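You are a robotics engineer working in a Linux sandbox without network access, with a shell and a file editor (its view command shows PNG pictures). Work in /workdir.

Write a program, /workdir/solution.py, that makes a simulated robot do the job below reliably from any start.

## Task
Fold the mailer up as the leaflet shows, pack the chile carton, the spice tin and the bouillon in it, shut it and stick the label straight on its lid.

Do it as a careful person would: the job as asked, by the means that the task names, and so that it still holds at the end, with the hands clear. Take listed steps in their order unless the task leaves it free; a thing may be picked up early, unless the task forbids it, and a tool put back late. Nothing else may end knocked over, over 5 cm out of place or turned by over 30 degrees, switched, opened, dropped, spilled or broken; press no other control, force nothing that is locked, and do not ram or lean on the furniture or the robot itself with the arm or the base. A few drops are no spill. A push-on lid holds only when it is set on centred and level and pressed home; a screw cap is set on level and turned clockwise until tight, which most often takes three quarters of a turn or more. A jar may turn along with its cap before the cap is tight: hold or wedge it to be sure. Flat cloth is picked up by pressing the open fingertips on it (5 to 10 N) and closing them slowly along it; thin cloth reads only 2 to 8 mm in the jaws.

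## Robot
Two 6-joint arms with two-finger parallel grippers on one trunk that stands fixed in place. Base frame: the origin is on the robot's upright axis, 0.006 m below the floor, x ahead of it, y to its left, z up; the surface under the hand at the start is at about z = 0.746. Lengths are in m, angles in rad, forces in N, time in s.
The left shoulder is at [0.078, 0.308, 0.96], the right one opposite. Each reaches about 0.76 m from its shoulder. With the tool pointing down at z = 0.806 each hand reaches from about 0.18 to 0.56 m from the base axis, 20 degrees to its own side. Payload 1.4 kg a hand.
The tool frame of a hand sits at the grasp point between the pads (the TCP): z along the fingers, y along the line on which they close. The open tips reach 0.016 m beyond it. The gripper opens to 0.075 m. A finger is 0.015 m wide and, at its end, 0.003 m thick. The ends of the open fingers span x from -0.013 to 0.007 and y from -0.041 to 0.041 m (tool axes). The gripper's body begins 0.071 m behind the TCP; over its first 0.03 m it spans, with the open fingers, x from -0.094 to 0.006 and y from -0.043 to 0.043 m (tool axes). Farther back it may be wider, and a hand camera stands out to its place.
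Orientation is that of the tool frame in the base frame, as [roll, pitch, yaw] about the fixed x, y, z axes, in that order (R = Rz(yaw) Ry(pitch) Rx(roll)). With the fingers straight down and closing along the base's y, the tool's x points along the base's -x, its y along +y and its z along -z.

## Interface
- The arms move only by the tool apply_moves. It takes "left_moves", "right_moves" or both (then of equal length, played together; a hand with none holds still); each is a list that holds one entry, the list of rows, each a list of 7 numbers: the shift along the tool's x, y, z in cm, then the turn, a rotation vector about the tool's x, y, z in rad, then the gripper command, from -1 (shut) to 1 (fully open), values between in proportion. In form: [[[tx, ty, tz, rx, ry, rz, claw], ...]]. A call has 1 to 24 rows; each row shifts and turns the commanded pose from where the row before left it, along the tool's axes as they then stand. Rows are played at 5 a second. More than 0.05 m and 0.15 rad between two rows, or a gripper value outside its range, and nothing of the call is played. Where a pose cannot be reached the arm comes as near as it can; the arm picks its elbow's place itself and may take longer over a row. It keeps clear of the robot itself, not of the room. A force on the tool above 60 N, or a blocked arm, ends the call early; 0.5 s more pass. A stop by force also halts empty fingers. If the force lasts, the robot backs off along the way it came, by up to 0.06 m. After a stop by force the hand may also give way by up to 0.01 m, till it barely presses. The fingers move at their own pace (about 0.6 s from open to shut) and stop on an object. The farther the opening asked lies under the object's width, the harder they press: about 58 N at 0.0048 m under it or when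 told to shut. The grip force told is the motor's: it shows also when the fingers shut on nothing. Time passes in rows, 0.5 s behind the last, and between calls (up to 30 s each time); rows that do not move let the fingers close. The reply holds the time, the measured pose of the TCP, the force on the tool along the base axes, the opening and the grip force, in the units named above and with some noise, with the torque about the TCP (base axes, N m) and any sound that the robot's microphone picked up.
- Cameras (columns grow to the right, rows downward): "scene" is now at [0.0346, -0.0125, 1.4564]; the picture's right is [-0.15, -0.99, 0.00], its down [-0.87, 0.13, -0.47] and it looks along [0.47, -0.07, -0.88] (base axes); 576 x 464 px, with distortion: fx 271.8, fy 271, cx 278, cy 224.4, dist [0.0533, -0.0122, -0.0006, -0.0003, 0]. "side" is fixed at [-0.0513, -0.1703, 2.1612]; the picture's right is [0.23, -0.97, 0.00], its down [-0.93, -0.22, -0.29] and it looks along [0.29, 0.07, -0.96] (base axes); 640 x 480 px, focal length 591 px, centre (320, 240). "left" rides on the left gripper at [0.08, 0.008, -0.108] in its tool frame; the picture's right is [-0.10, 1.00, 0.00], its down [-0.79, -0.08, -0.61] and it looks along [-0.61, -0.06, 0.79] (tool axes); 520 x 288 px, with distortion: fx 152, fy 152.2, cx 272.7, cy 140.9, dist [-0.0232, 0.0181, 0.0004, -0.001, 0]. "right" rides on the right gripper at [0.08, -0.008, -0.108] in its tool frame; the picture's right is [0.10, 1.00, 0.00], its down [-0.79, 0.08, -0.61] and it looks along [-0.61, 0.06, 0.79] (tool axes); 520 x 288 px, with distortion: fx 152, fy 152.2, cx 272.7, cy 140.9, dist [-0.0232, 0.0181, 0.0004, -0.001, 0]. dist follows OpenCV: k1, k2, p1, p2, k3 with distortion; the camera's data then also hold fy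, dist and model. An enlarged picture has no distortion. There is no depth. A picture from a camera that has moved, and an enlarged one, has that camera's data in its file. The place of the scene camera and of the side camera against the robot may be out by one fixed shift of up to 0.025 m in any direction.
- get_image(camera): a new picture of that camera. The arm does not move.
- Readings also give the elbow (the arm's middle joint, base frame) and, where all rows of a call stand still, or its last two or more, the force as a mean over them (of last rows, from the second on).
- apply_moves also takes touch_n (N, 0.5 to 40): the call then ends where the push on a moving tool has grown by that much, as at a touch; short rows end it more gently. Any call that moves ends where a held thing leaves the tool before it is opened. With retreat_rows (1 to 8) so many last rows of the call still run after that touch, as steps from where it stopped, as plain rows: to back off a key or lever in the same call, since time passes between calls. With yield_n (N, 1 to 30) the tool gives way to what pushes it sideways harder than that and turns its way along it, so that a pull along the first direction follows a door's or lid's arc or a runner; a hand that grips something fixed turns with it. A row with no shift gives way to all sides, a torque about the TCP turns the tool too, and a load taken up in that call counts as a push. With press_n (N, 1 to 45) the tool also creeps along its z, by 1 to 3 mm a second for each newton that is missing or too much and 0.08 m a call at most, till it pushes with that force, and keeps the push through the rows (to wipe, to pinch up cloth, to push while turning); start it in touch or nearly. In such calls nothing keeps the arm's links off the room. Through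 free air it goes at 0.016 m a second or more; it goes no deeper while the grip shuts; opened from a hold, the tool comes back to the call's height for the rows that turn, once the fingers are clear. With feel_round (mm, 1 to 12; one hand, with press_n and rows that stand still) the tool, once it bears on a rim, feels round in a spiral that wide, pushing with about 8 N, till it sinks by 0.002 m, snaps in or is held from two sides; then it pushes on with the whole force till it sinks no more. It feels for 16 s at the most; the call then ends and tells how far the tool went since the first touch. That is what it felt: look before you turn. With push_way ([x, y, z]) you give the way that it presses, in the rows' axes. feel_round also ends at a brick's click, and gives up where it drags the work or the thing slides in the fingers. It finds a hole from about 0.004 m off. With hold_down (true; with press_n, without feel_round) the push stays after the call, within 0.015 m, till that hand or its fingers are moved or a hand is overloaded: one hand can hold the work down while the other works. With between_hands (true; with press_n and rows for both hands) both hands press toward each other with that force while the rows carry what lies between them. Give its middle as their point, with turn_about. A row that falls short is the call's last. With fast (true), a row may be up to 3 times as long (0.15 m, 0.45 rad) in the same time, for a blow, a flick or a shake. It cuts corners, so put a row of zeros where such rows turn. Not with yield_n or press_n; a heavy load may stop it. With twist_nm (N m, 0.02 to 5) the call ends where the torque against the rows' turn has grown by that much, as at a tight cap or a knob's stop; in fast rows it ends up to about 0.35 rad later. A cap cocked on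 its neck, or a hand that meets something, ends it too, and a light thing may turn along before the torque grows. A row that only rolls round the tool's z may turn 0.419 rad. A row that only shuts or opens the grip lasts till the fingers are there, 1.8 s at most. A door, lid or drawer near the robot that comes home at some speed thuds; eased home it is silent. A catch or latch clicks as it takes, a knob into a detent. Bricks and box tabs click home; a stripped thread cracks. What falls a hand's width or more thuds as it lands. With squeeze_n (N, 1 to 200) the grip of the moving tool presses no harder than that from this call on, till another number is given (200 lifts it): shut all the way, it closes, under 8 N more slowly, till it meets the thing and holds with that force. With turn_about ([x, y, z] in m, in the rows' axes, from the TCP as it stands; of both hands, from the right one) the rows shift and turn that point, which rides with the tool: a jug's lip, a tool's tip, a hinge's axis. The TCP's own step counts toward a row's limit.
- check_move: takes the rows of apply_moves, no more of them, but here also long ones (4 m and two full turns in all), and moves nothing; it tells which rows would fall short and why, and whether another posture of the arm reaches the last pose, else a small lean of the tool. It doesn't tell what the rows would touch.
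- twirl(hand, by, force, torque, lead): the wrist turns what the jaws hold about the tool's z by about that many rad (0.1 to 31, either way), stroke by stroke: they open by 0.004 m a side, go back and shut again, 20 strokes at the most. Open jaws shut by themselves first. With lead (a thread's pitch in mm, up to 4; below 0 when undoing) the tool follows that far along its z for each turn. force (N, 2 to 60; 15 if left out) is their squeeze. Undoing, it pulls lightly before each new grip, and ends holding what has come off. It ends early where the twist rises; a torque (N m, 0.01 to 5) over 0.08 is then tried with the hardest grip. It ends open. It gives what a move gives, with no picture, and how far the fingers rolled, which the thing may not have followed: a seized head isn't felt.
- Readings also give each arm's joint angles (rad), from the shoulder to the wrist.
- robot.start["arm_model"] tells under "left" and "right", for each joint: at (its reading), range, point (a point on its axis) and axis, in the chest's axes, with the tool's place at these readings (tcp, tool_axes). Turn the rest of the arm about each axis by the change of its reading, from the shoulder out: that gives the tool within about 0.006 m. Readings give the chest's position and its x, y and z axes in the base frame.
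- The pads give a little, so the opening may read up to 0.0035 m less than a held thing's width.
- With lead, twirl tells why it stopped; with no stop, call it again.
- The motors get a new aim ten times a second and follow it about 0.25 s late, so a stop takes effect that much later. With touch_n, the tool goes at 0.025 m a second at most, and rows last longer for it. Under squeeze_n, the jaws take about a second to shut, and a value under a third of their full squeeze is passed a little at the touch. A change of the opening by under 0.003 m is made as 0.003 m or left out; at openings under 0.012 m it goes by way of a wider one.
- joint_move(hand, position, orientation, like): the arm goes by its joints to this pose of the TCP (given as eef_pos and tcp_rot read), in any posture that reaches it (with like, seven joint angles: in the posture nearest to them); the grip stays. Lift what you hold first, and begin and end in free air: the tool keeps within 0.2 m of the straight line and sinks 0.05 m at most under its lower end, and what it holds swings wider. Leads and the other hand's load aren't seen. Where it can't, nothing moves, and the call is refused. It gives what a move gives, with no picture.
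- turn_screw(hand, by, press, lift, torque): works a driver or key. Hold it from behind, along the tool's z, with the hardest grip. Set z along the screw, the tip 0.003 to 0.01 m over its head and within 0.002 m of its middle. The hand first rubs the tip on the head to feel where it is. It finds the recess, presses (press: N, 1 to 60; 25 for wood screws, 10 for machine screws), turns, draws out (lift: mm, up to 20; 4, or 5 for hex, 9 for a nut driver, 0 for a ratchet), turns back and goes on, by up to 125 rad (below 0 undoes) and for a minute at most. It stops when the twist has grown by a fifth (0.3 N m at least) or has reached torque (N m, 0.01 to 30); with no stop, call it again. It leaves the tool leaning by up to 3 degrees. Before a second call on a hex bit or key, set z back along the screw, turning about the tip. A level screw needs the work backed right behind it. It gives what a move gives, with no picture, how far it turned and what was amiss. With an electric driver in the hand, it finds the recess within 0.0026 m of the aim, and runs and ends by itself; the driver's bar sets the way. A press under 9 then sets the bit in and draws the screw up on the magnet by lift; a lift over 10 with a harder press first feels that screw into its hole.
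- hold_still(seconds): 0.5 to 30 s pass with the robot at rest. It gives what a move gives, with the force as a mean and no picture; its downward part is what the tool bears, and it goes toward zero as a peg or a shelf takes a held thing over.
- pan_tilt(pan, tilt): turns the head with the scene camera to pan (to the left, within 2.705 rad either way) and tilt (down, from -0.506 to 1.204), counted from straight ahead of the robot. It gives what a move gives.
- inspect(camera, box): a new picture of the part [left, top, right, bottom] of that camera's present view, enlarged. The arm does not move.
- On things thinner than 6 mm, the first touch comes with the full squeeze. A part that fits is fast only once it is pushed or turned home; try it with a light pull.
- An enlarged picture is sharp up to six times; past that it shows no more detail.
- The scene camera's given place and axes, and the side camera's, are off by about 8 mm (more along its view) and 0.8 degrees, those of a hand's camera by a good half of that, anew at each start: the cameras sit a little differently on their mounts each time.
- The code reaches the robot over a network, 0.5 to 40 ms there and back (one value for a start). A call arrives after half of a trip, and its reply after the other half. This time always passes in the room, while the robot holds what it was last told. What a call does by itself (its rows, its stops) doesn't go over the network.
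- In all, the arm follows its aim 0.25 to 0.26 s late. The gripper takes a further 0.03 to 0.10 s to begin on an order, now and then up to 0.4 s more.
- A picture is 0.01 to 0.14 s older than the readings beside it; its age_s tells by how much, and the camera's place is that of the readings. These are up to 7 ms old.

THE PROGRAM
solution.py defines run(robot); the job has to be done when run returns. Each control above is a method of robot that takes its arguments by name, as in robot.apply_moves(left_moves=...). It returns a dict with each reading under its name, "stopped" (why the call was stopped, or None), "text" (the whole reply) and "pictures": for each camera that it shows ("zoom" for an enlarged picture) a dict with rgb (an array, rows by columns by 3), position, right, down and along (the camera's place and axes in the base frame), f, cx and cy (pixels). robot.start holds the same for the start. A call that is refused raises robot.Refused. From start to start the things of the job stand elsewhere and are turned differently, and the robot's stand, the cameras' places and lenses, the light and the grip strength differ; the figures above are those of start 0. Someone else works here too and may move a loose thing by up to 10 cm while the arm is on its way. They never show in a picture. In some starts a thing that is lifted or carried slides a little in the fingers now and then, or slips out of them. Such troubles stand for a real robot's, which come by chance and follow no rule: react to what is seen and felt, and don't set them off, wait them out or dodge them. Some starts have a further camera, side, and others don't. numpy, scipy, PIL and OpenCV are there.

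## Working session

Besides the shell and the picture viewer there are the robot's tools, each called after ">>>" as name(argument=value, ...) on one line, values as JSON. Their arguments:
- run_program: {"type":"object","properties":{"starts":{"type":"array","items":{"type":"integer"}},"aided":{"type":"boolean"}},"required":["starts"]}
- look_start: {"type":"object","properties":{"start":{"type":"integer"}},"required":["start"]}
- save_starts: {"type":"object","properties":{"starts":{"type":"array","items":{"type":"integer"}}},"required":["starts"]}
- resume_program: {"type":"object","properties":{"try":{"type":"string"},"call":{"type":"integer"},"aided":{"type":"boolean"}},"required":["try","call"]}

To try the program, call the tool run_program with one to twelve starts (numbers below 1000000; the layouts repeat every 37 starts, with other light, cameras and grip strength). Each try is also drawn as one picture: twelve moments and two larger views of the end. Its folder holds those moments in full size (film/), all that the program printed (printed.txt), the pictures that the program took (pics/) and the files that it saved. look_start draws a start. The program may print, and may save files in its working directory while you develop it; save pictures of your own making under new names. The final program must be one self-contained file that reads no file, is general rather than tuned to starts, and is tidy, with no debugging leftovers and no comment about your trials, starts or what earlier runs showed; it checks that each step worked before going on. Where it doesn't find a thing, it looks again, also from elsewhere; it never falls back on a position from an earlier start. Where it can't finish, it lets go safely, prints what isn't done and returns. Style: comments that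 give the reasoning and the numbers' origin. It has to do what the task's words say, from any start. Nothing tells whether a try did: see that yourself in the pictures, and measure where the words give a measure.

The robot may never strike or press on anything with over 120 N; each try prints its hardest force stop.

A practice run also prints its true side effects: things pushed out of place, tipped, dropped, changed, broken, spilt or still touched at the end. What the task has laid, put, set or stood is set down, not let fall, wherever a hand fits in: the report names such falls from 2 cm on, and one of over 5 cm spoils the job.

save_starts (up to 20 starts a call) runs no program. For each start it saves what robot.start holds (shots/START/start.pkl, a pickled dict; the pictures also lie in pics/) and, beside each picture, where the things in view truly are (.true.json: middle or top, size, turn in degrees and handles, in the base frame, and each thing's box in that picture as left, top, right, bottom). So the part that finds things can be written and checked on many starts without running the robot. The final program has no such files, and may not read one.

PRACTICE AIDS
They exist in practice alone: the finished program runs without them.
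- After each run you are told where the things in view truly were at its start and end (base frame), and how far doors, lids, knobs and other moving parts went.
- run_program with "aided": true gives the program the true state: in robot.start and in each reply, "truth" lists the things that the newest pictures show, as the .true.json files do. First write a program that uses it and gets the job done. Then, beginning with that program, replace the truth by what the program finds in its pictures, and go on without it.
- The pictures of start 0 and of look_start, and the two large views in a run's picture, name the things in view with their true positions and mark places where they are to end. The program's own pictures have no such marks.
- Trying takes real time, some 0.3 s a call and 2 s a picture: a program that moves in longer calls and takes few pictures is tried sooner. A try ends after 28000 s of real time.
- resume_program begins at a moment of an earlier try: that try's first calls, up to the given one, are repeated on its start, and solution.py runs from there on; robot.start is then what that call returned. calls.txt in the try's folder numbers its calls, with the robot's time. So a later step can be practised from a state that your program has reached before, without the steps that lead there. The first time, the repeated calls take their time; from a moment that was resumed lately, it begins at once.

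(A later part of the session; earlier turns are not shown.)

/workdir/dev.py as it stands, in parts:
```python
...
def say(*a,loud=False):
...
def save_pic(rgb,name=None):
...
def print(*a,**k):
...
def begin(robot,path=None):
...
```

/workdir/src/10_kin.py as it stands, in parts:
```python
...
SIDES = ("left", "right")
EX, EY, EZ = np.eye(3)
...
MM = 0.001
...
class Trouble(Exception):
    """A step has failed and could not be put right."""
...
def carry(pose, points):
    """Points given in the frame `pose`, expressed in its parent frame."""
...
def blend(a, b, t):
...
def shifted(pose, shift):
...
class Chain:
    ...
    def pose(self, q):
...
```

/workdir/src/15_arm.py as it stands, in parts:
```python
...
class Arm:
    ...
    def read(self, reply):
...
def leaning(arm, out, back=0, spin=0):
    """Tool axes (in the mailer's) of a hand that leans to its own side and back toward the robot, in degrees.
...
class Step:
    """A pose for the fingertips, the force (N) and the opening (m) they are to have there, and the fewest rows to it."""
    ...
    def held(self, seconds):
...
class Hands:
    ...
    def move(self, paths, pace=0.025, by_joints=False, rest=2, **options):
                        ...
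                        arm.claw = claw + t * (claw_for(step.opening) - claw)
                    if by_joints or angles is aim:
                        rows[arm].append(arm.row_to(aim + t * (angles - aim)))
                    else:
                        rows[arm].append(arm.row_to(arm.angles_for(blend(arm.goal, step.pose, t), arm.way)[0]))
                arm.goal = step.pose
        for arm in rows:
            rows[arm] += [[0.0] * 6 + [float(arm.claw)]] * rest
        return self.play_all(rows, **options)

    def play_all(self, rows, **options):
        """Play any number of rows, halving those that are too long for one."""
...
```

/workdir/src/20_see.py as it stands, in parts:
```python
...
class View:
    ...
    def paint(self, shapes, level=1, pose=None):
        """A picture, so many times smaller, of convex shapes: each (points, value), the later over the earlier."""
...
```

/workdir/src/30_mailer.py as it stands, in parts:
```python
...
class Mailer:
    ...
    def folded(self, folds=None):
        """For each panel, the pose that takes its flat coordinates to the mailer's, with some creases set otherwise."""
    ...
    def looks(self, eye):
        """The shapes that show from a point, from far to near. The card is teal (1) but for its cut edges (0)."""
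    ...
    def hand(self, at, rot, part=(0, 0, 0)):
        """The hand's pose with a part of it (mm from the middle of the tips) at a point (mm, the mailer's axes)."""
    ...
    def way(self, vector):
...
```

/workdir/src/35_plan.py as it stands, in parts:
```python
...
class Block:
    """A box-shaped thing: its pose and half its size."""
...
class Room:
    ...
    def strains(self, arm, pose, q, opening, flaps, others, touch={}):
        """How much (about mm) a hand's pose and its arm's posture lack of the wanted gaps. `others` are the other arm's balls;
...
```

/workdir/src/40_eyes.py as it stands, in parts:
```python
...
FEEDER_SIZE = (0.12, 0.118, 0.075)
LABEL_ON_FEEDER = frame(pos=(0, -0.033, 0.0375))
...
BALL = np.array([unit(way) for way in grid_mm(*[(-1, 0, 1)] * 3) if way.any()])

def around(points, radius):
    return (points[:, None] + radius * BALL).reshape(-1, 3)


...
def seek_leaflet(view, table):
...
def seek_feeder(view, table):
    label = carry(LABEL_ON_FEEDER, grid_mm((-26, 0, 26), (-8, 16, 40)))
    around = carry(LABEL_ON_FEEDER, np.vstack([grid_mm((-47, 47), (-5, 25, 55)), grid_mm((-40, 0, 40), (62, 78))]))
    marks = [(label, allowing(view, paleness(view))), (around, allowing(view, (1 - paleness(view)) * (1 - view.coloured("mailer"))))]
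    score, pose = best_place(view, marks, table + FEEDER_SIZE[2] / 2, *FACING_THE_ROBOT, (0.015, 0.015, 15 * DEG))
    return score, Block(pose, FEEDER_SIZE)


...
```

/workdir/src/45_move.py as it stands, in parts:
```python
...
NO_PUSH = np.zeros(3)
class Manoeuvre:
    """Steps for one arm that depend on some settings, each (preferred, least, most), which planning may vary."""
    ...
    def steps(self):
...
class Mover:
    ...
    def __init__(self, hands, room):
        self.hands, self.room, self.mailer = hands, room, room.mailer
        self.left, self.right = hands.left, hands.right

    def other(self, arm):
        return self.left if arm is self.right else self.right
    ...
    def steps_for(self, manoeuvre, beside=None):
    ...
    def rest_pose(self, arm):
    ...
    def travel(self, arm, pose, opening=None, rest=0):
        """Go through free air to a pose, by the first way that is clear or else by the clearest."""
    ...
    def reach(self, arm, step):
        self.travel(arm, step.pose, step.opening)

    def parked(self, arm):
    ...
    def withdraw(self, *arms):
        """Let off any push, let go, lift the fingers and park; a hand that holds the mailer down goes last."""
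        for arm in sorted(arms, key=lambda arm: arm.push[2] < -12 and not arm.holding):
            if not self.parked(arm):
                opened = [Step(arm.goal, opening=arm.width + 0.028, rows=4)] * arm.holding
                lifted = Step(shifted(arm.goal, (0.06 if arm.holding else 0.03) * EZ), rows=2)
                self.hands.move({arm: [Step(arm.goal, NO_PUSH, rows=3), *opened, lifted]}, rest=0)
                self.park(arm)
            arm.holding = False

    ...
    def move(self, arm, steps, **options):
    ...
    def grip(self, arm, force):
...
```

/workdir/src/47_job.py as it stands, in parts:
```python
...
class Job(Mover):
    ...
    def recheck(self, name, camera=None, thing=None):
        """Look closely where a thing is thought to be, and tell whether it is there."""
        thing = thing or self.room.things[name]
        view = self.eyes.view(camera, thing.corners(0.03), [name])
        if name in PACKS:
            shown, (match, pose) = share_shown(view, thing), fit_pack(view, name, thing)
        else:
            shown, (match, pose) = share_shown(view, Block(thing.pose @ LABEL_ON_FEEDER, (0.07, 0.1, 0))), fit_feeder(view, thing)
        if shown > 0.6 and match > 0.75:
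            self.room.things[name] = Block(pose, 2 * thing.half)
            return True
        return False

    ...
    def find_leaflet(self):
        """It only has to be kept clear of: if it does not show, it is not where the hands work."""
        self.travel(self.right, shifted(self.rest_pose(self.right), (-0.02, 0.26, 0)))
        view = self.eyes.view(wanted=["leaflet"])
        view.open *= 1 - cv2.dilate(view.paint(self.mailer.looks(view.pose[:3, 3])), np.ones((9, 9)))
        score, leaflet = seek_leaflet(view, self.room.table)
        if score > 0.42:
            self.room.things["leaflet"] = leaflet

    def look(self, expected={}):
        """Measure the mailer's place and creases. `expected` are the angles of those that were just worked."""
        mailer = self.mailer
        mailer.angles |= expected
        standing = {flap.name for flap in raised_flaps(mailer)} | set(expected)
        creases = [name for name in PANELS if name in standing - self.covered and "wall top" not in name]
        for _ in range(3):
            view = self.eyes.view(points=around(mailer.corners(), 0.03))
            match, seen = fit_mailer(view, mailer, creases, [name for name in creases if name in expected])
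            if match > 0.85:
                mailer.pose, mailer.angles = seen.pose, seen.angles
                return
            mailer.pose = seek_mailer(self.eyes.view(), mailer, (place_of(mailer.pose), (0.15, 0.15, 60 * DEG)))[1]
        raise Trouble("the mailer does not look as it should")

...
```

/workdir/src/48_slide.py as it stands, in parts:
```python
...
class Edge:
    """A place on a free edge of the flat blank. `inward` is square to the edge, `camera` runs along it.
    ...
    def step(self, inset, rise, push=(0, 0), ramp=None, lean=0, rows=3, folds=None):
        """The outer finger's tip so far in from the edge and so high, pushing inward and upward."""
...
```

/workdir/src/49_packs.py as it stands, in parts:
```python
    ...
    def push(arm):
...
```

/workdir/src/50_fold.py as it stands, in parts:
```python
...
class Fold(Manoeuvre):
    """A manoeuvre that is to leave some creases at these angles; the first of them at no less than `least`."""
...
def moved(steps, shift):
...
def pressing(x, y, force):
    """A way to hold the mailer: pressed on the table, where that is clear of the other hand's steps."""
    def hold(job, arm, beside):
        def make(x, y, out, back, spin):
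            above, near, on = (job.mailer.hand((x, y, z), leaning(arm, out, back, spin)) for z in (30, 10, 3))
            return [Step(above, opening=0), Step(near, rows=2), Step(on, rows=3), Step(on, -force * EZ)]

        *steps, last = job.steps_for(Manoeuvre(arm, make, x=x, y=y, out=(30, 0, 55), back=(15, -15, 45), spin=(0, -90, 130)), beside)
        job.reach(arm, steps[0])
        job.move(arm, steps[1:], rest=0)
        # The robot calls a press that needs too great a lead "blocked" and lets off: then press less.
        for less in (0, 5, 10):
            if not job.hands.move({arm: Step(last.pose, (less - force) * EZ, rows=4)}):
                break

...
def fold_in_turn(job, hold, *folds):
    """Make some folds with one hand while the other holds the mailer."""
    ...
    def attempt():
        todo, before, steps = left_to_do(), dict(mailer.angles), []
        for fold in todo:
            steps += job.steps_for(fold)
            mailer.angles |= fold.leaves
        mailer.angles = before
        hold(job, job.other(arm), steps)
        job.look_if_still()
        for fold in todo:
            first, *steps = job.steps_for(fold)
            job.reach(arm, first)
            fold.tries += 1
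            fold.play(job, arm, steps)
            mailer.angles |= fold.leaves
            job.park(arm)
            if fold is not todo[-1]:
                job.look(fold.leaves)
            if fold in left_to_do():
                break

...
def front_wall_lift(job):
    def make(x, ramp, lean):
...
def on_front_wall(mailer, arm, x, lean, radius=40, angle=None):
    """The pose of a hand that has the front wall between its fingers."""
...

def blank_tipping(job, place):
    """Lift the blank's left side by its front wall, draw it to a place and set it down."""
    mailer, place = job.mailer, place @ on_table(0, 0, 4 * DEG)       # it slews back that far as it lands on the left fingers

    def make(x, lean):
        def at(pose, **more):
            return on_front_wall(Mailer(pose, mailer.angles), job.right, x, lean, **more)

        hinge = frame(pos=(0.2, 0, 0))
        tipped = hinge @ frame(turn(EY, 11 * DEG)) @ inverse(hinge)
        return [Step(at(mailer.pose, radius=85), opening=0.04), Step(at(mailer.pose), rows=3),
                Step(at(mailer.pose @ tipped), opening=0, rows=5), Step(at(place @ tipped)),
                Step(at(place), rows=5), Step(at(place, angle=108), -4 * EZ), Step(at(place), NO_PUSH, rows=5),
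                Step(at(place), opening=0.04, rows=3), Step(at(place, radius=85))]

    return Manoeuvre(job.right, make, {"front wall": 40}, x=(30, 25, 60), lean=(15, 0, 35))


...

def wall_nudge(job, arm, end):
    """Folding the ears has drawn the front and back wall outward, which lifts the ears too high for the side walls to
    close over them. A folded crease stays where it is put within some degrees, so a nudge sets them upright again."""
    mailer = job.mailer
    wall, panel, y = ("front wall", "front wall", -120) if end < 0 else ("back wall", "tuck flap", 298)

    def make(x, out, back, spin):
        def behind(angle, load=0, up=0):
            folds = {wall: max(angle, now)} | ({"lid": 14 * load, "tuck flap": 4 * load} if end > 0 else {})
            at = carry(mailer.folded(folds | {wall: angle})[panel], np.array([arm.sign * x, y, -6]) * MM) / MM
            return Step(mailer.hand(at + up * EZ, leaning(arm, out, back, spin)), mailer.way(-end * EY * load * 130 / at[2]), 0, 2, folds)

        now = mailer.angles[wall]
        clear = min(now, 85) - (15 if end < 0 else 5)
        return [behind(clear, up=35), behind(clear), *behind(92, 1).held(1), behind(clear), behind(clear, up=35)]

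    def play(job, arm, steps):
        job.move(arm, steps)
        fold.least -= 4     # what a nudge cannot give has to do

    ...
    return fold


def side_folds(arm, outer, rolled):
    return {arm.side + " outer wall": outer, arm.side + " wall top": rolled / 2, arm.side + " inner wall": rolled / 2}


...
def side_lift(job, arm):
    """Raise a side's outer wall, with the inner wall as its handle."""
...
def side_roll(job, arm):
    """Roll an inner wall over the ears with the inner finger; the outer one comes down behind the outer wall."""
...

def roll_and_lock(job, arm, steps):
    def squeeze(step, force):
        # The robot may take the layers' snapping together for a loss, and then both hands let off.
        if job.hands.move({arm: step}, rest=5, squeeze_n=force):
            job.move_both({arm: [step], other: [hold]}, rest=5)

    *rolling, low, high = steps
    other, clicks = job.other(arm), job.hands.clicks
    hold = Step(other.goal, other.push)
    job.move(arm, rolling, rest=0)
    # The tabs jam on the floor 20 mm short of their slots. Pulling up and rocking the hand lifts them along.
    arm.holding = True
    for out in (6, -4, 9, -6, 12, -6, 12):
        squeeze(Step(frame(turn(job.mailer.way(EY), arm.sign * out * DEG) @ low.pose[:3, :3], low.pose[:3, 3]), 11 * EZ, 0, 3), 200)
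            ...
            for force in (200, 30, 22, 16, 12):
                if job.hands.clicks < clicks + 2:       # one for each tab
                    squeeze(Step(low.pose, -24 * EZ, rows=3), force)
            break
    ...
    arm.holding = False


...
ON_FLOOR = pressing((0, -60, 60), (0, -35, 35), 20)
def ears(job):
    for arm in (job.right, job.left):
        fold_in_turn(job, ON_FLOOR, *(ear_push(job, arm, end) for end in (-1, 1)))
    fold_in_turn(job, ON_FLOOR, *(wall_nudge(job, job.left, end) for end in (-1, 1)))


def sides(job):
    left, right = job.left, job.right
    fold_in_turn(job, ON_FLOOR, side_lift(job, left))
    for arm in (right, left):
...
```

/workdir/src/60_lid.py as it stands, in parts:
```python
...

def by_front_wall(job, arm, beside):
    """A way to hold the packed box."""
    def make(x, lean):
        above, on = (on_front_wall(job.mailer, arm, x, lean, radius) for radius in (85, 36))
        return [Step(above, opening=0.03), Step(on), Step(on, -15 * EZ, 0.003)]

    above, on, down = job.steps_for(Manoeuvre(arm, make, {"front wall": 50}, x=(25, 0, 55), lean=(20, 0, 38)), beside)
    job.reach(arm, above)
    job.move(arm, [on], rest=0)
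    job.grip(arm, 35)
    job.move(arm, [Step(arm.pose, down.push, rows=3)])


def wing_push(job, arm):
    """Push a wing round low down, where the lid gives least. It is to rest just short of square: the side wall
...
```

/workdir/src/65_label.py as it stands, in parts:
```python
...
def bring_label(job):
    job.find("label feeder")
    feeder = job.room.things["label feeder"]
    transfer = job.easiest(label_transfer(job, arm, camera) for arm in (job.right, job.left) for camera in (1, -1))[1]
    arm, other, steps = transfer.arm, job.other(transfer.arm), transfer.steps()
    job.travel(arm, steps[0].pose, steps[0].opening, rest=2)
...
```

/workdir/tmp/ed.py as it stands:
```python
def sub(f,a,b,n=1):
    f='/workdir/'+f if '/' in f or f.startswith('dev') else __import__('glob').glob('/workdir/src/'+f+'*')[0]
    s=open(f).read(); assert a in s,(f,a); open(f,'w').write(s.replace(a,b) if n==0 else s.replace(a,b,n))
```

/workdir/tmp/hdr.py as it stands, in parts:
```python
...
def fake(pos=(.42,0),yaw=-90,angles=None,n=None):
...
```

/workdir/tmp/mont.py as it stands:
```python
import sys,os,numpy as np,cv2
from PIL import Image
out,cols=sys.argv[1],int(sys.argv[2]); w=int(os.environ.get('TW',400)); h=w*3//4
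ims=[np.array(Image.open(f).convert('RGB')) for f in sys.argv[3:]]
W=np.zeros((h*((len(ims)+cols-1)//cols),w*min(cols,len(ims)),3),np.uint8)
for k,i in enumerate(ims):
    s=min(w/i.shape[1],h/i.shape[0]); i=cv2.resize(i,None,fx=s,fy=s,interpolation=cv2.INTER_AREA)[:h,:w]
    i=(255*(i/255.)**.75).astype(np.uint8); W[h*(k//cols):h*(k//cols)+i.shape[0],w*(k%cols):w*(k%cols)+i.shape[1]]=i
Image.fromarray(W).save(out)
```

```bash
cd /workdir && ./lg 3 187 225 | grep -v insist | cut -c1-110; echo; ./lg 27 153 178 | grep -v insist| cut -c1-110; grep -h "leaflet" runs/055_start*/log.txt | tr '\n' ';'
```

```text
187 recheck bouillon right True 0.76 err -4,-1,0/15
== making_room call 187 t214 cpu14
189 hold l-12,13,3 e-2,-2,0 f-1,0,2 | MAI422,3,743/-86/0
190 hold l-12,13,3 e-7,-10,-15 f1,2,28 |
193 prise_and_fold r71,-113,2 e2,5,4 f3,-8,3 w33.3/3 | MAI422,4,743/-86/0
194 prise_and_fold r74,-107,15 e-20,50,22 f0,0,-2 | MAI428,7,743/-84/0
195 prise_and_fold r71,-113,3 e-2,12,3 f2,-6,1 w33.1/2 |
196 prise_and_fold r71,-105,33 e-12,30,20 f-1,0,-1 | F1.0
202 prise_and_fold r71,-78,50 e2,-1,0 f-1,1,0 |
206 look 0.98 F1+4
208 hold l-15,10,3 e-2,-1,0 f-1,0,1 |
209 hold l-15,10,3 e-8,-8,-15 f1,2,28 |
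212 prise_and_fold r65,-113,2 e1,6,4 f3,-8,3 w33.3/3 | MAI427,5,743/-83/0
213 prise_and_fold r66,-107,15 e-19,53,24 f0,0,-2 | MAI434,10,743/-80/0
214 prise_and_fold r65,-113,3 e-3,15,4 f1,-5,1 |
215 prise_and_fold r65,-105,33 e-13,33,23 f-1,0,-1 |
221 prise_and_fold r65,-78,50 e2,-2,0 f-1,2,-1 |
225 look 0.98 -0.5,-1.8/0.1 F1+4 Rfe0+6

154 look 0.91
155 start_back_wall r30,-72,40 e0,-2,-2 f0,0,1 |
156 start_back_wall r30,-72,40 e1,0,-2 f0,0,1 w2.7/34 |
157 start_back_wall r47,-70,71 e3,0,-1 f-1,1,-1 w2.7/33 | MAI415,-49,776/-86/11 F80 Ro2.6 Rt1.3 Ri1.0
158 start_back_wall travel | MAI414,-49,776/-86/11
159 start_back_wall l-118,205,7 e2,2,3 f-1,-5,2 |
161 start_back_wall r35,-76,84 e1,2,0 f0,1,-1 | MAI408,-56,743/-89/2 F85 B1.8 Lw2.7 Ro0.9
163 hold r0,0,3 e4,-2,2 f2,-2,6 | MAI409,-56,740/-89/0 B3.9 lid1.6 Lw6
164 hold r0,0,3 e9,-11,-8 f6,-3,27 |
165 look 0.89 0.9,3.8/0.3 F85-3
167 start_back_wall l-176,169,58 e-4,-2,-7 f0,3,-3 | MAI409,-56,740/-90/0 B28 lid8 Lw9
172 look 0.95 Lw9-8
173 hold travel | Rw1.2
174 hold r149,0,3 e2,-2,21 f4,-13,22 | LAB497,-350,817/-114/0
!! 175 hold stopped in row 6 (right hand): the force on the tool passed its limit at 76 N (the readings are fr
177 hold r166,-4,9 e-2,0,1 f1,-3,5 | LAB498,-350,817/-114/0 FEE528,-363,776/-114/0
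178 hold r149,0,3 e18,-7,-3 f-3,-23,44 w2.7/14 | LAB499,-349,822/-114/0
leaflet 0.37 777,-484,852;leaflet 0.36 756,-430,858;leaflet 0.39 850,-342,852;leaflet 0.38 860,-296,850;leaflet 0.28 661,-483,852;leaflet 0.31 640,-460,855;leaflet 0.29 710,-460,852;leaflet 0.36 783,-563,852;
```

```bash
cd /workdir && for d in runs/05[45]_start{0,27,31}; do echo $d $(grep gauge $d/log.txt); grep -A30 "== making_room" $d/log.txt | grep prise | head -3 | cut -d' ' -f3- | cut -c1-70| tr '\n' ';'; echo; done; grep "gauge\|calibrated" runs/055_start3/log.txt; python3 tmp/mont.py tmp/a.png 2 $(ls runs/055_start31/pics/*scene.png | sed -n 3p) $(ls runs/055_start27/pics/*scene.png | sed -n 3p)
```

```text
runs/054_start0 gauge 1,10,0 2
r50,-113,2 e-1,3,3 f3,-10,3 w34.9/4 |;r49,-109,13 e0,0,-3 f-1,-9,-3 w34.9/5 | F6;r50,-113,2 e-1,3,2 f3,-8,2 w34.7/3 | F1.2;
runs/055_start0 gauge 0,10,1 1
r63,-113,2 e-1,3,2 f2,-10,4 w34.4/4 |;r62,-110,13 e0,0,-3 f0,-9,-3 w34.4/4 | F6;r63,-113,2 e-1,2,2 f2,-9,4 w34.2/3 | F0.9;
runs/054_start27 gauge -9,-6,1 2
r63,-113,2 e1,4,4 f2,-9,3 w34.8/3 |;r64,-109,14 e0,1,-3 f0,-8,-3 w34.8/3 | F5;r63,-113,3 e1,3,2 f2,-8,2 w34.5/3 | F0.9;
runs/055_start27 gauge -9,-6,1 1
r66,-113,2 e3,-4,3 f1,-12,9 w34.5/4 |;r69,-116,14 e-2,9,2 f0,-6,-4 w34.5/3 | MAI415,-38,740/-88/0 F9;r66,-117,3 e3,1,2 f1,-9,7 w34.2/3 | F1.1;
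runs/054_start31 gauge -14,2,2 5
r63,-113,2 e0,3,3 f2,-10,6 w34.8/4 |;r63,-110,14 e0,1,-2 f-1,-9,-3 w34.8/4 | F7;r63,-113,3 e-1,2,2 f1,-7,3 w34.5/3 | F1.3;
runs/055_start31 gauge -14,2,2 6
r63,-113,2 e0,3,4 f1,-9,5 w34.5/4 |;r63,-109,15 e0,0,-2 f0,-9,-3 w34.8/4 | MAI413,-14,738/-90/0 F7;r63,-113,3 e0,3,2 f1,-8,3 w34.5/3 | F1.1;
calibrated on 28 shots
gauge 7,-10,-1 3
```

View /workdir/tmp/a.png

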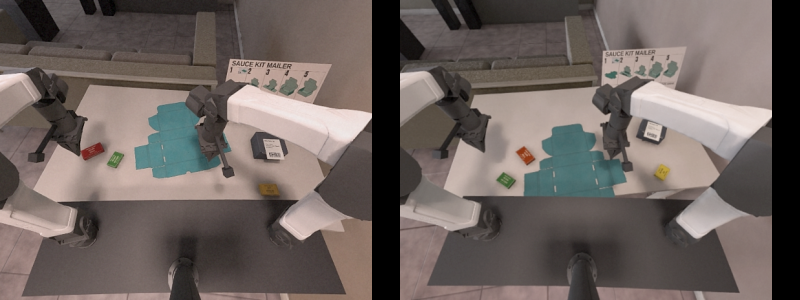

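```bash
cd /workdir && python3 - <<'E'
exec(open('tmp/ed.py').read())
s=open('src/47_job.py').read(); a=s.index('        self.travel(self.right, shifted(self.rest_pose(self.right), (-0.02, 0.26'); b=s.index('    def look(self')
s=s[:a]+'''        sightings = []
        for camera in (None, self.right):
            view = self.eyes.view(camera, wanted=["leaflet"])
            view.open *= 1 - cv2.dilate(view.paint(self.mailer.looks(view.pose[:3, 3])), np.ones((9, 9)))
            sightings.append(seek_leaflet(view, self.room.table))
        score, leaflet = max(sightings, key=lambda sighting: sighting[0])
        if score > 0.33:
            self.room.things["leaflet"] = leaflet

'''+s[b:]
open('src/47_job.py','w').write(s)
sub('40',"""def around(""","""class Feeder(Block):
    def label(self):
        return Block(self.pose @ LABEL_ON_FEEDER, (0.07, 0.1, 0))

    def distance(self, points):
        return np.minimum(super().distance(points), self.label().distance(points) - 5 * MM)


def around(""")
sub('40',"return score, Block(pose, FEEDER_SIZE)","return score, Feeder(pose, FEEDER_SIZE)")
sub('47',"Block(thing.pose @ LABEL_ON_FEEDER, (0.07, 0.1, 0))","thing.label()")
sub('47',"self.room.things[name] = Block(pose, 2 * thing.half)","self.room.things[name] = type(thing)(pose, 2 * thing.half)")
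sub('65',"""    feeder = job.room.things["label feeder"]
""","""    feeder = job.room.things["label feeder"]
    job.room.things["label feeder"] = Block(feeder.pose, FEEDER_SIZE)
""")
sub('50',"""        job.move(arm, steps[1:], rest=0)
        # The robot calls""","""        job.move(arm, steps[1:], rest=0)
        if arm.pose[2, 3] > arm.goal[2, 3] + 0.012:
            raise Trouble("something is in the holding hand's way")
        # The robot calls""")
E
cat > exp/k1.py <<'E'
def run(robot):
    j=begin(robot,'055_start3/making_room'); arm=j.right
    f=front_wall_lift(j); steps=j.steps_for(f); say(f.settings,j.strains(arm,f.make(x=40,ramp=22,lean=25),f.touch))
    pressing((0, -60, 40), (10, -10, 45), 30)(j,j.left,steps)
    j.reach(arm,steps[0]); steps=steps[1:]
    def pic():
        v=j.eyes.view(arm,carry(arm.pose,(0,.017*np.sign(Edge(j.mailer,(0,0),EY,EX).pad),0))+.02*BALL); save_pic(np.uint8(np.clip(v.rgb*250,0,255)))
    for s in steps[:3]: j.move(arm,[s],rest=3); pic()
    stuck = arm.pose[:3, 3] - arm.goal[:3, 3] - 1.8 * MM * EZ
    a,b=moved(steps[3:5],stuck)
    j.move(arm,[a],rest=3); pic()
    for t in (.3,.6): j.move(arm,[Step(blend(a.pose,b.pose,t),a.push*(1-t)+t*b.push,rows=2)],rest=3); pic()
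    print(' '*3000)
E
./mk exp/k1.py
```

```text
(no output)
```

>>> resume_program(try="055_start3", call=187, aided=true)

```text
start 3: the program ran to its end; ended at 236 s after 16 calls; force stops 0; side effects: kit box is still touched; picture: runs/056_start3/film.png
truly, at the start (base frame, m): mailer middle [0.264, -0.157, 0.743], turned -106.0 degrees; chile carton middle [0.394, 0.353, 0.751], turned 133.0 degrees; mailer inside top [0.268, -0.158, 0.745], turned -106.0 degrees; spice tin middle [0.463, 0.015, 0.75], turned 75.0 degrees; bouillon middle [0.232, -0.517, 0.75], turned -138.0 degrees; label middle [0.369, -0.452, 0.817], turned -81.0 degrees; mailer right outer wall middle [0.226, -0.286, 0.743], turned to 0.0 degrees (shut 90.0, open 0.0); mailer right back ear middle [0.321, -0.308, 0.743], turned to 0.0 degrees (shut 90.0, open 0.0); mailer right wall top middle [0.217, -0.32, 0.743], turned to 0.0 degrees (shut 90.0, open 0.0); mailer right inner wall middle [0.207, -0.352, 0.743], turned to 0.0 degrees (shut 90.0, open 0.0); mailer right front ear middle [0.135, -0.254, 0.743], turned to -0.0 degrees (shut 90.0, open 0.0); mailer back wall middle [0.359, -0.184, 0.743], turned to -0.0 degrees (shut 90.0, open 0.0); label feeder middle [0.402, -0.447, 0.779], turned -81.0 degrees; mailer right lid wing middle [0.42, -0.323, 0.743], turned to 0.0 degrees (shut 90.0, open 0.0); mailer front wall middle [0.171, -0.129, 0.743], turned to 0.0 degrees (shut 90.0, open 0.0); mailer lid middle [0.451, -0.212, 0.743], turned to -0.0 degrees (shut 90.0, open 0.0)
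truly, at the end (base frame, m): mailer middle [0.429, 0.008, 0.743], turned -84.0 degrees; chile carton middle [0.394, 0.353, 0.751], turned 133.0 degrees; mailer inside top [0.433, 0.009, 0.745], turned -84.0 degrees; spice tin middle [0.54, 0.346, 0.75], turned -175.0 degrees; bouillon middle [0.232, -0.517, 0.75], turned -138.0 degrees; label middle [0.369, -0.452, 0.817], turned -81.0 degrees; mailer front wall middle [0.332, -0.003, 0.743], turned to 0.0 degrees (shut 90.0, open 0.0); mailer back wall middle [0.527, 0.019, 0.743], turned to 0.0 degrees (shut 90.0, open 0.0); mailer right front ear middle [0.348, -0.131, 0.743], turned to 0.0 degrees (shut 90.0, open 0.0); mailer left outer wall middle [0.415, 0.142, 0.743], turned to 0.2 degrees (shut 90.0, open 0.0); mailer right outer wall middle [0.444, -0.126, 0.743], turned to 0.1 degrees (shut 90.0, open 0.0); mailer left back ear middle [0.511, 0.148, 0.743], turned to 0.1 degrees (shut 90.0, open 0.0); mailer left wall top middle [0.411, 0.177, 0.744], turned to 0.9 degrees (shut 90.0, open 0.0); mailer left front ear middle [0.319, 0.127, 0.743], turned to 0.1 degrees (shut 90.0, open 0.0); mailer right back ear middle [0.54, -0.11, 0.744], turned to 0.9 degrees (shut 90.0, open 0.0); mailer left inner wall middle [0.407, 0.211, 0.745], turned to 1.0 degrees (shut 90.0, open 0.0)
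truly, parts that move: mailer right outer wall turns from 90 (shut) to 0 (open) degrees: 0 at the start, 0 to 0.1 on the way, 0.1 at the end; mailer right back ear turns from 90 (shut) to 0 (open) degrees: 0 at the start, 0 to 10 on the way, 0.9 at the end; mailer right wall top turns from 90 (shut) to 0 (open) degrees: 0 at the start, 0 to 0 on the way, 0 at the end; mailer right inner wall turns from 90 (shut) to 0 (open) degrees: 0 at the start, 0 to 0 on the way, -0 at the end; mailer right front ear turns from 90 (shut) to 0 (open) degrees: -0 at the start, -0 to -0 on the way, 0 at the end; mailer back wall turns from 90 (shut) to 0 (open) degrees: -0 at the start, -0 to -0 on the way, 0 at the end; mailer right lid wing turns from 90 (shut) to 0 (open) degrees: 0 at the start, 0 to 0 on the way, 0 at the end; mailer front wall turns from 90 (shut) to 0 (open) degrees: 0 at the start, 0 to 0 on the way, 0 at the end
```

```bash
cd /workdir && W=420 ./last | sed 's/np.float64//g'
```

```text
runs/056_start3
{'x': (50.0), 'ramp': (22.0), 'lean': (25.0)} {'plate': 0, 'arm': 0, 'table': 0, 'reach': 0, 'pushing plate': 0, 'pushing arm': 0, 'front wall': 0}
188 hold travel | MAI422,4,743/-87/0 CAR394,353,751/133/0 TIN540,346,750/-175/0 BOU232,-517,750/-138/0 LAB369,-452,817/-81/0 FEE402,-447,779/-81/0 Lt1.2 Li1.1 Rbe1.0
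189 hold l-12,13,3 e-1,-2,0 f1,-1,1 |
190 hold l-12,13,3 e-6,-10,-15 f1,2,28 | MAI422,3,743/-86/0
192 r50,-117,12 e2,-1,-2 f0,0,1 |
194 r50,-116,2 e3,-4,2 f0,-1,8 |
196 r50,-113,2 e3,6,4 f3,-9,4 w33.5/3 | MAI423,4,743/-86/0
198 r53,-107,6 e-15,46,20 f0,-2,-1 | MAI429,8,743/-84/0
200 r53,-107,8 e-15,46,18 f0,0,-2 |
202 r53,-107,11 e-17,48,20 f0,0,-2 |
```

View /workdir/tmp/a.png

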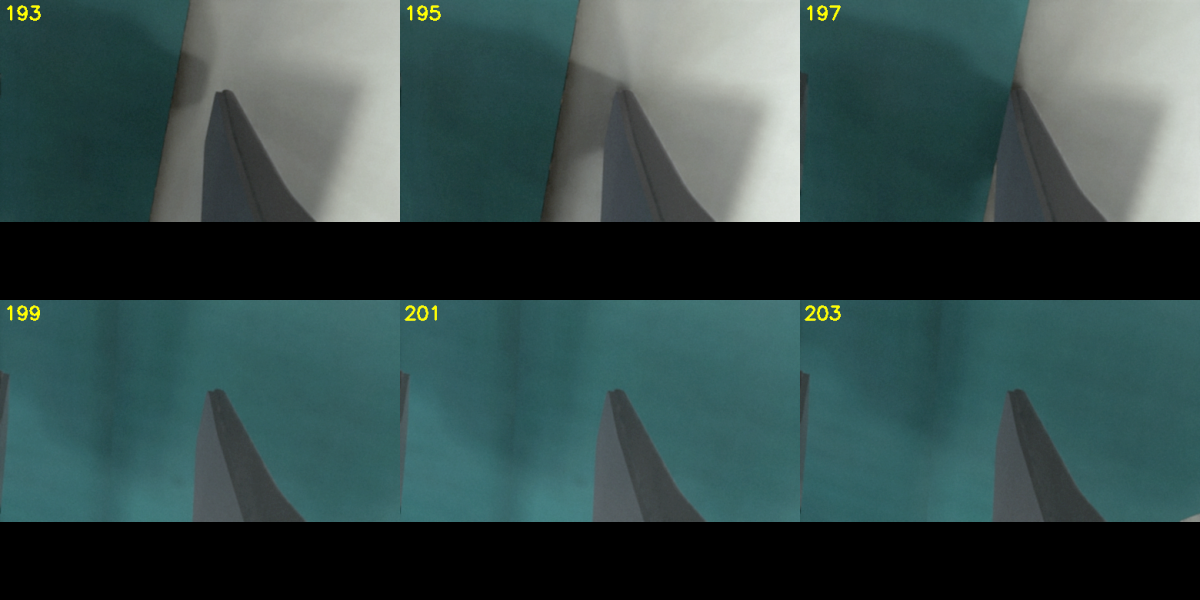

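```bash
cd /workdir && grep -n "FEE" runs/055_start0/log.txt | cut -c1-170 | tail -2; ./lg 0 378 392 | grep -v insist | cut -c1-110; echo; ./lg 31 318 332 | grep -v insist| cut -c1-130;  ./lg 31 172 291 | grep "attempt\|play" | grep -v "travel\|| *$" | cut -d' ' -f1,3,6- | tr '\n' ';'
```

```text
200:425 insist travel | FEE413,-313,784/-167/0
221:457 insist travel | FEE413,-313,784/-168/0
380 hold l0,-11,3 e5,3,2 f0,0,3 |
381 hold l0,-11,3 e-3,-2,-6 f-2,-2,23 |
383 attempt travel | LAB422,-302,823/-141/2 FEE443,-328,784/-141/0
384 prise_and_fold r218,-3,2 e27,-25,69 f12,-3,33 w34.9/4 | LAB422,-302,822/-141/0
385 prise_and_fold r243,-28,93 e-24,-6,3 f1,0,-2 | LAB422,-302,821/-141/0
386 prise_and_fold r222,-3,3 e-6,-23,73 f7,-2,32 | LAB423,-302,824/-141/0
387 prise_and_fold r192,-3,74 e-12,-2,10 f2,2,-1 | LAB417,-297,821/-148/0
389 prise_and_fold r161,-3,153 e-3,3,5 f0,0,-1 |
391 look 0.95 Ri0-3

318 attempt travel | Ro48
321 roll_and_lock r89,-7,13 e-7,-4,38 f12,-15,33 w47.3/26 | Rfe92 Rbe98 Ro91 Rt9 Ri98
322 squeeze r100,-7,12 e-15,-1,44 f4,-11,19 w38.3/55 | Rbe90 Rt5 Ri105
323 squeeze r100,-7,12 e-14,-1,43 f11,-13,21 w36.0/56 | F73 Rbe94 Rt9
324 squeeze r100,-7,12 e-9,-2,45 f6,-12,21 w24.4/56 | MAI420,-26,738/-92/0 Rbe90 Ri111
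325 squeeze r100,-7,12 e-8,-1,47 f9,-13,23 w23.2/56 | Rbe96 Rt14
326 squeeze r100,-7,12 e-6,-2,49 f9,-14,25 w14.5/56 | F76 Rbe92 Rt10 Ri117
327 squeeze r100,-7,12 e-2,0,50 f6,-15,25 w14.2/56 | Rt19 Ri114
328 squeeze r100,-7,12 e-4,-2,52 f9,-16,27 w9.6/56 | Rt10 Ri123
!! 329 squeeze stopped in row 8 (right hand): the force on the tool passed its limit at 60 N (the readings are from after the stop
331 squeeze r101,-9,63 e-1,0,1 f2,-2,5 w9.6/56 | F80 Rt24
!! 332 squeeze stopped in row 9 (right hand): the force on the tool passed its limit at 60 N (the readings are from after the stop
179 r118,-20,80 | F80 Rfe96;!! attempt forearm leant on something, up to 19 N stopped in row 5 (right hand): the arm was blocked; the commanded pose is now the meas;198 r118,20,80 | B80 Rbe26;210 r118,23,84 | B76 Rbe87;222 l-118,-23,85 | Lfe93;228 l-118,25,87 | MAI419,-26,738/-92/0 Lbe89;287 l-74,145,253 | B86 lid1.5 tuck1.5;
```

```bash
cd /workdir && ./lg 31 230 320 | tail -n +1 >/dev/null; awk '{for(i=1;i<=2;i++) if($i ~ /^[0-9]+$/){n=$i;break}} n>=230 && n<=320' runs/055_start31/log.txt | grep -v "insist\| hold [lr]\|prise" | cut -c1-100
```

```text
plan r pressing.<locals>.hold x=33 y=10 out=31 back=34 spin=82 | F:9 (5s)
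238 play l-67,-96,80 e1,4,0 f0,0,-1 |
244 hold travel | F83
249 play l-67,-97,79 e1,3,1 f0,0,-2 |
plan r pressing.<locals>.hold x=30 y=3 out=28 back=34 spin=93 | F:9 (5s)
260 play l-67,-101,76 e0,2,2 f0,0,-2 |
plan r pressing.<locals>.hold x=15 y=-4 out=30 back=34 spin=60 | F:13 (4s)
271 play l-67,-103,75 e0,3,1 f0,0,-2 |
plan r pressing.<locals>.hold x=15 y=-4 out=30 back=34 spin=60 | F:13 (4s)
282 play l-67,-104,74 e0,2,0 f0,0,-1 |
287 play l-74,145,253 e0,1,2 f-1,-5,-2 | B86 lid1.5 tuck1.5
== ears call 291 t695 cpu96
303 attempt travel | Lo48
318 attempt travel | Ro48
```

```bash
cd /workdir && python3 - <<'E'
exec(open('tmp/ed.py').read())
def cut(f,a,b,new):
    f=f if '/' in f else __import__('glob').glob('/workdir/src/'+f+'*')[0]
    s=open(f).read(); i=s.index(a); k=s.index(b,i) if b else len(s); open(f,'w').write(s[:i]+new+s[k:]); return s[i:k]
open('tmp/ed.py','a').write('''def cut(f,a,b,new):
    f='/workdir/'+f if '/' in f else __import__('glob').glob('/workdir/src/'+f+'*')[0]
    s=open(f).read(); i=s.index(a); k=s.index(b,i) if b else len(s); open(f,'w').write(s[:i]+new+s[k:]); return s[i:k]
''')
sub('15',"""        return self.play_all(rows, **options)
""","""        holds = {arm: Step(arm.goal, arm.push, rows=3) for arm in self.arms.values() if arm not in rows and arm.push.any()}
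        stopped = self.play_all(rows, **options)
        if stopped and holds:       # a stop also lets off the hand that stood still
            self.move(holds)
        return stopped
""")
sub('45',"""        self.travel(arm, step.pose, step.opening)
""","""        self.travel(arm, step.pose, step.opening, rest=1)
        if np.linalg.norm(arm.pose[:3, 3] - arm.goal[:3, 3]) > 0.015:
            raise Trouble(f"something is in the {arm.side} hand's way")
""")
sub('45',"(0.06 if arm.holding","(0.085 if arm.holding")
sub('45','''"""Let off any push, let go, lift the fingers and park; a hand that holds the mailer down goes last."""
        for arm in sorted(arms, key=lambda arm: arm.push[2] < -12 and not arm.holding):''','''"""Let off any push, let go, lift the fingers and park; a hand that holds the mailer down goes last."""
        for arm in sorted(arms, key=lambda arm: arm is self.steadying):''')
sub('45',"""        self.left, self.right = hands.left, hands.right
""","""        self.left, self.right = hands.left, hands.right
        self.steadying = None       # the arm that last held the mailer for the other
""")
sub('50',"""        hold(job, job.other(arm), steps)
""","""        job.steadying = job.other(arm)
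        hold(job, job.steadying, steps)
""")
sub('50',"""            return [Step(above, opening=0), Step(near, rows=2), Step(on, rows=3), Step(on, -force * EZ)]

""","""            return [Step(above, opening=0), Step(near, rows=2), Step(on, rows=3), Step(on, counter - force * EZ)]

        # The table's friction alone takes only about 9 N, so the hold also pulls against half of the other hand's push.
        pushes = np.array([NO_PUSH] + [step.push for step in beside if step.push is not None])
        counter = (pushes.max(0) + pushes.min(0)) * (-0.5, -0.5, 0)
""")
sub('50',"Step(last.pose, (less - force) * EZ, rows=4)","Step(last.pose, last.push + less * EZ, rows=4)")
hold=cut('60','def by_front_wall','def wing_push','')
sub('50','def blank_tipping','''def by_front_wall(job, arm, beside):
    """A way to hold the mailer once its front wall is up; this also sets that wall upright."""
    def make(x, lean):
        above, on = (on_front_wall(job.mailer, arm, x, lean, radius) for radius in (85, 36))
        return [Step(above, opening=0.03), Step(on), Step(on_front_wall(job.mailer, arm, x, lean, 36, 90), -15 * EZ, 0.003)]

    above, on, down = job.steps_for(Manoeuvre(arm, make, {"front wall": 50}, x=(25, 0, 65), lean=(20, 0, 38)), beside)
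    job.reach(arm, above)
    job.move(arm, [on], rest=0)
    job.grip(arm, 35)
    job.move(arm, [Step(shifted(down.pose, (arm.pose - on.pose)[:3, 3]), down.push, rows=3)])


def blank_tipping''')
cut('50','def wall_nudge','def side_folds','''def back_wall_nudge(job, arm):
    """Folding the ears has drawn the back wall outward, which lifts them too high for the side walls to close over
    them. A folded crease stays where it is put within some degrees, so a nudge at the top sets it upright again."""
    mailer = job.mailer

    def make(x, out, back, spin):
        def behind(angle, load=0, up=0):
            folds = {"back wall": max(angle, now), "lid": 14 * load, "tuck flap": 4 * load}
            at = carry(mailer.folded(folds | {"back wall": angle})["tuck flap"], np.array([arm.sign * x, 298, -6]) * MM) / MM
            return Step(mailer.hand(at + up * EZ, leaning(arm, out, back, spin)), mailer.way(-0.55 * load * EY), 0, 2, folds)

        now = mailer.angles["back wall"]
        clear = min(now, 85) - 5
        return [behind(clear, up=35), behind(clear), *behind(93 + 3 * fold.tries, 1).held(1), behind(clear), behind(clear, up=35)]

    def play(job, arm, steps):
        job.move(arm, steps)
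        fold.least -= 3     # what a nudge cannot give has to do

    fold = Fold(arm, make, {"tuck flap": 35}, {"back wall": 87}, 86, play, x=(72, 40, 74), out=(40, 0, 70), back=(10, -15, 40), spin=(0, -90, 130))
    return fold


''')
sub('50',"""    fold_in_turn(job, ON_FLOOR, *(wall_nudge(job, job.left, end) for end in (-1, 1)))
""","")
cut('50','def roll_and_lock','    # The tabs jam','''def roll_and_lock(job, arm, steps):
    def squeeze(step, force):
        if job.hands.move({arm: step}, rest=5, squeeze_n=force):     # the robot may take the layers' snapping together for a loss
            job.move(arm, [step], rest=5)

    *rolling, low, high = steps
    clicks, arm.holding = job.hands.clicks, True
    job.move(arm, rolling, rest=0)
    if arm.pose[2, 3] > arm.goal[2, 3] + 0.03:
        raise Trouble("the inner wall has caught on an ear")
''')
sub('50',"""lifts them along.
    arm.holding = True
""","""lifts them along.
""")
cut('50',"    left, right = job.left, job.right\n    fold_in_turn(job, ON_FLOOR, side_lift","        if job.hands.clicks <",'''    for arm in (job.right, job.left):
        clicks = job.hands.clicks
        fold_in_turn(job, ON_FLOOR, side_lift(job, arm))
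        fold_in_turn(job, by_front_wall, back_wall_nudge(job, arm), side_roll(job, arm))
''')
E
cat > tmp/q.py <<'E'
exec(open('/workdir/tmp/hdr.py').read())
A={'front wall':80,'back wall':77,'left lid wing':10}|{f'{s} {e} ear':90 for s in SIDES for e in ('front','back')}
for pos,yaw in (((.41,0),-90),((.41,.07),-84)):
    j=fake(pos,yaw,A); sides(j); print('ok')
E
python3 tmp/q.py 2>&1 | cut -c1-170 | tail
```

```text
plan l by_front_wall x=65 lean=38 | Lfe:4 tuck:25 (3s)
travel strain press_tabs_home r 16
travel strain press_tabs_home l 10
ok
plan l by_front_wall x=65 lean=38 | Lfe:4 tuck:24 (3s)
travel strain press_tabs_home r 33
travel strain press_tabs_home l 13
ok
```

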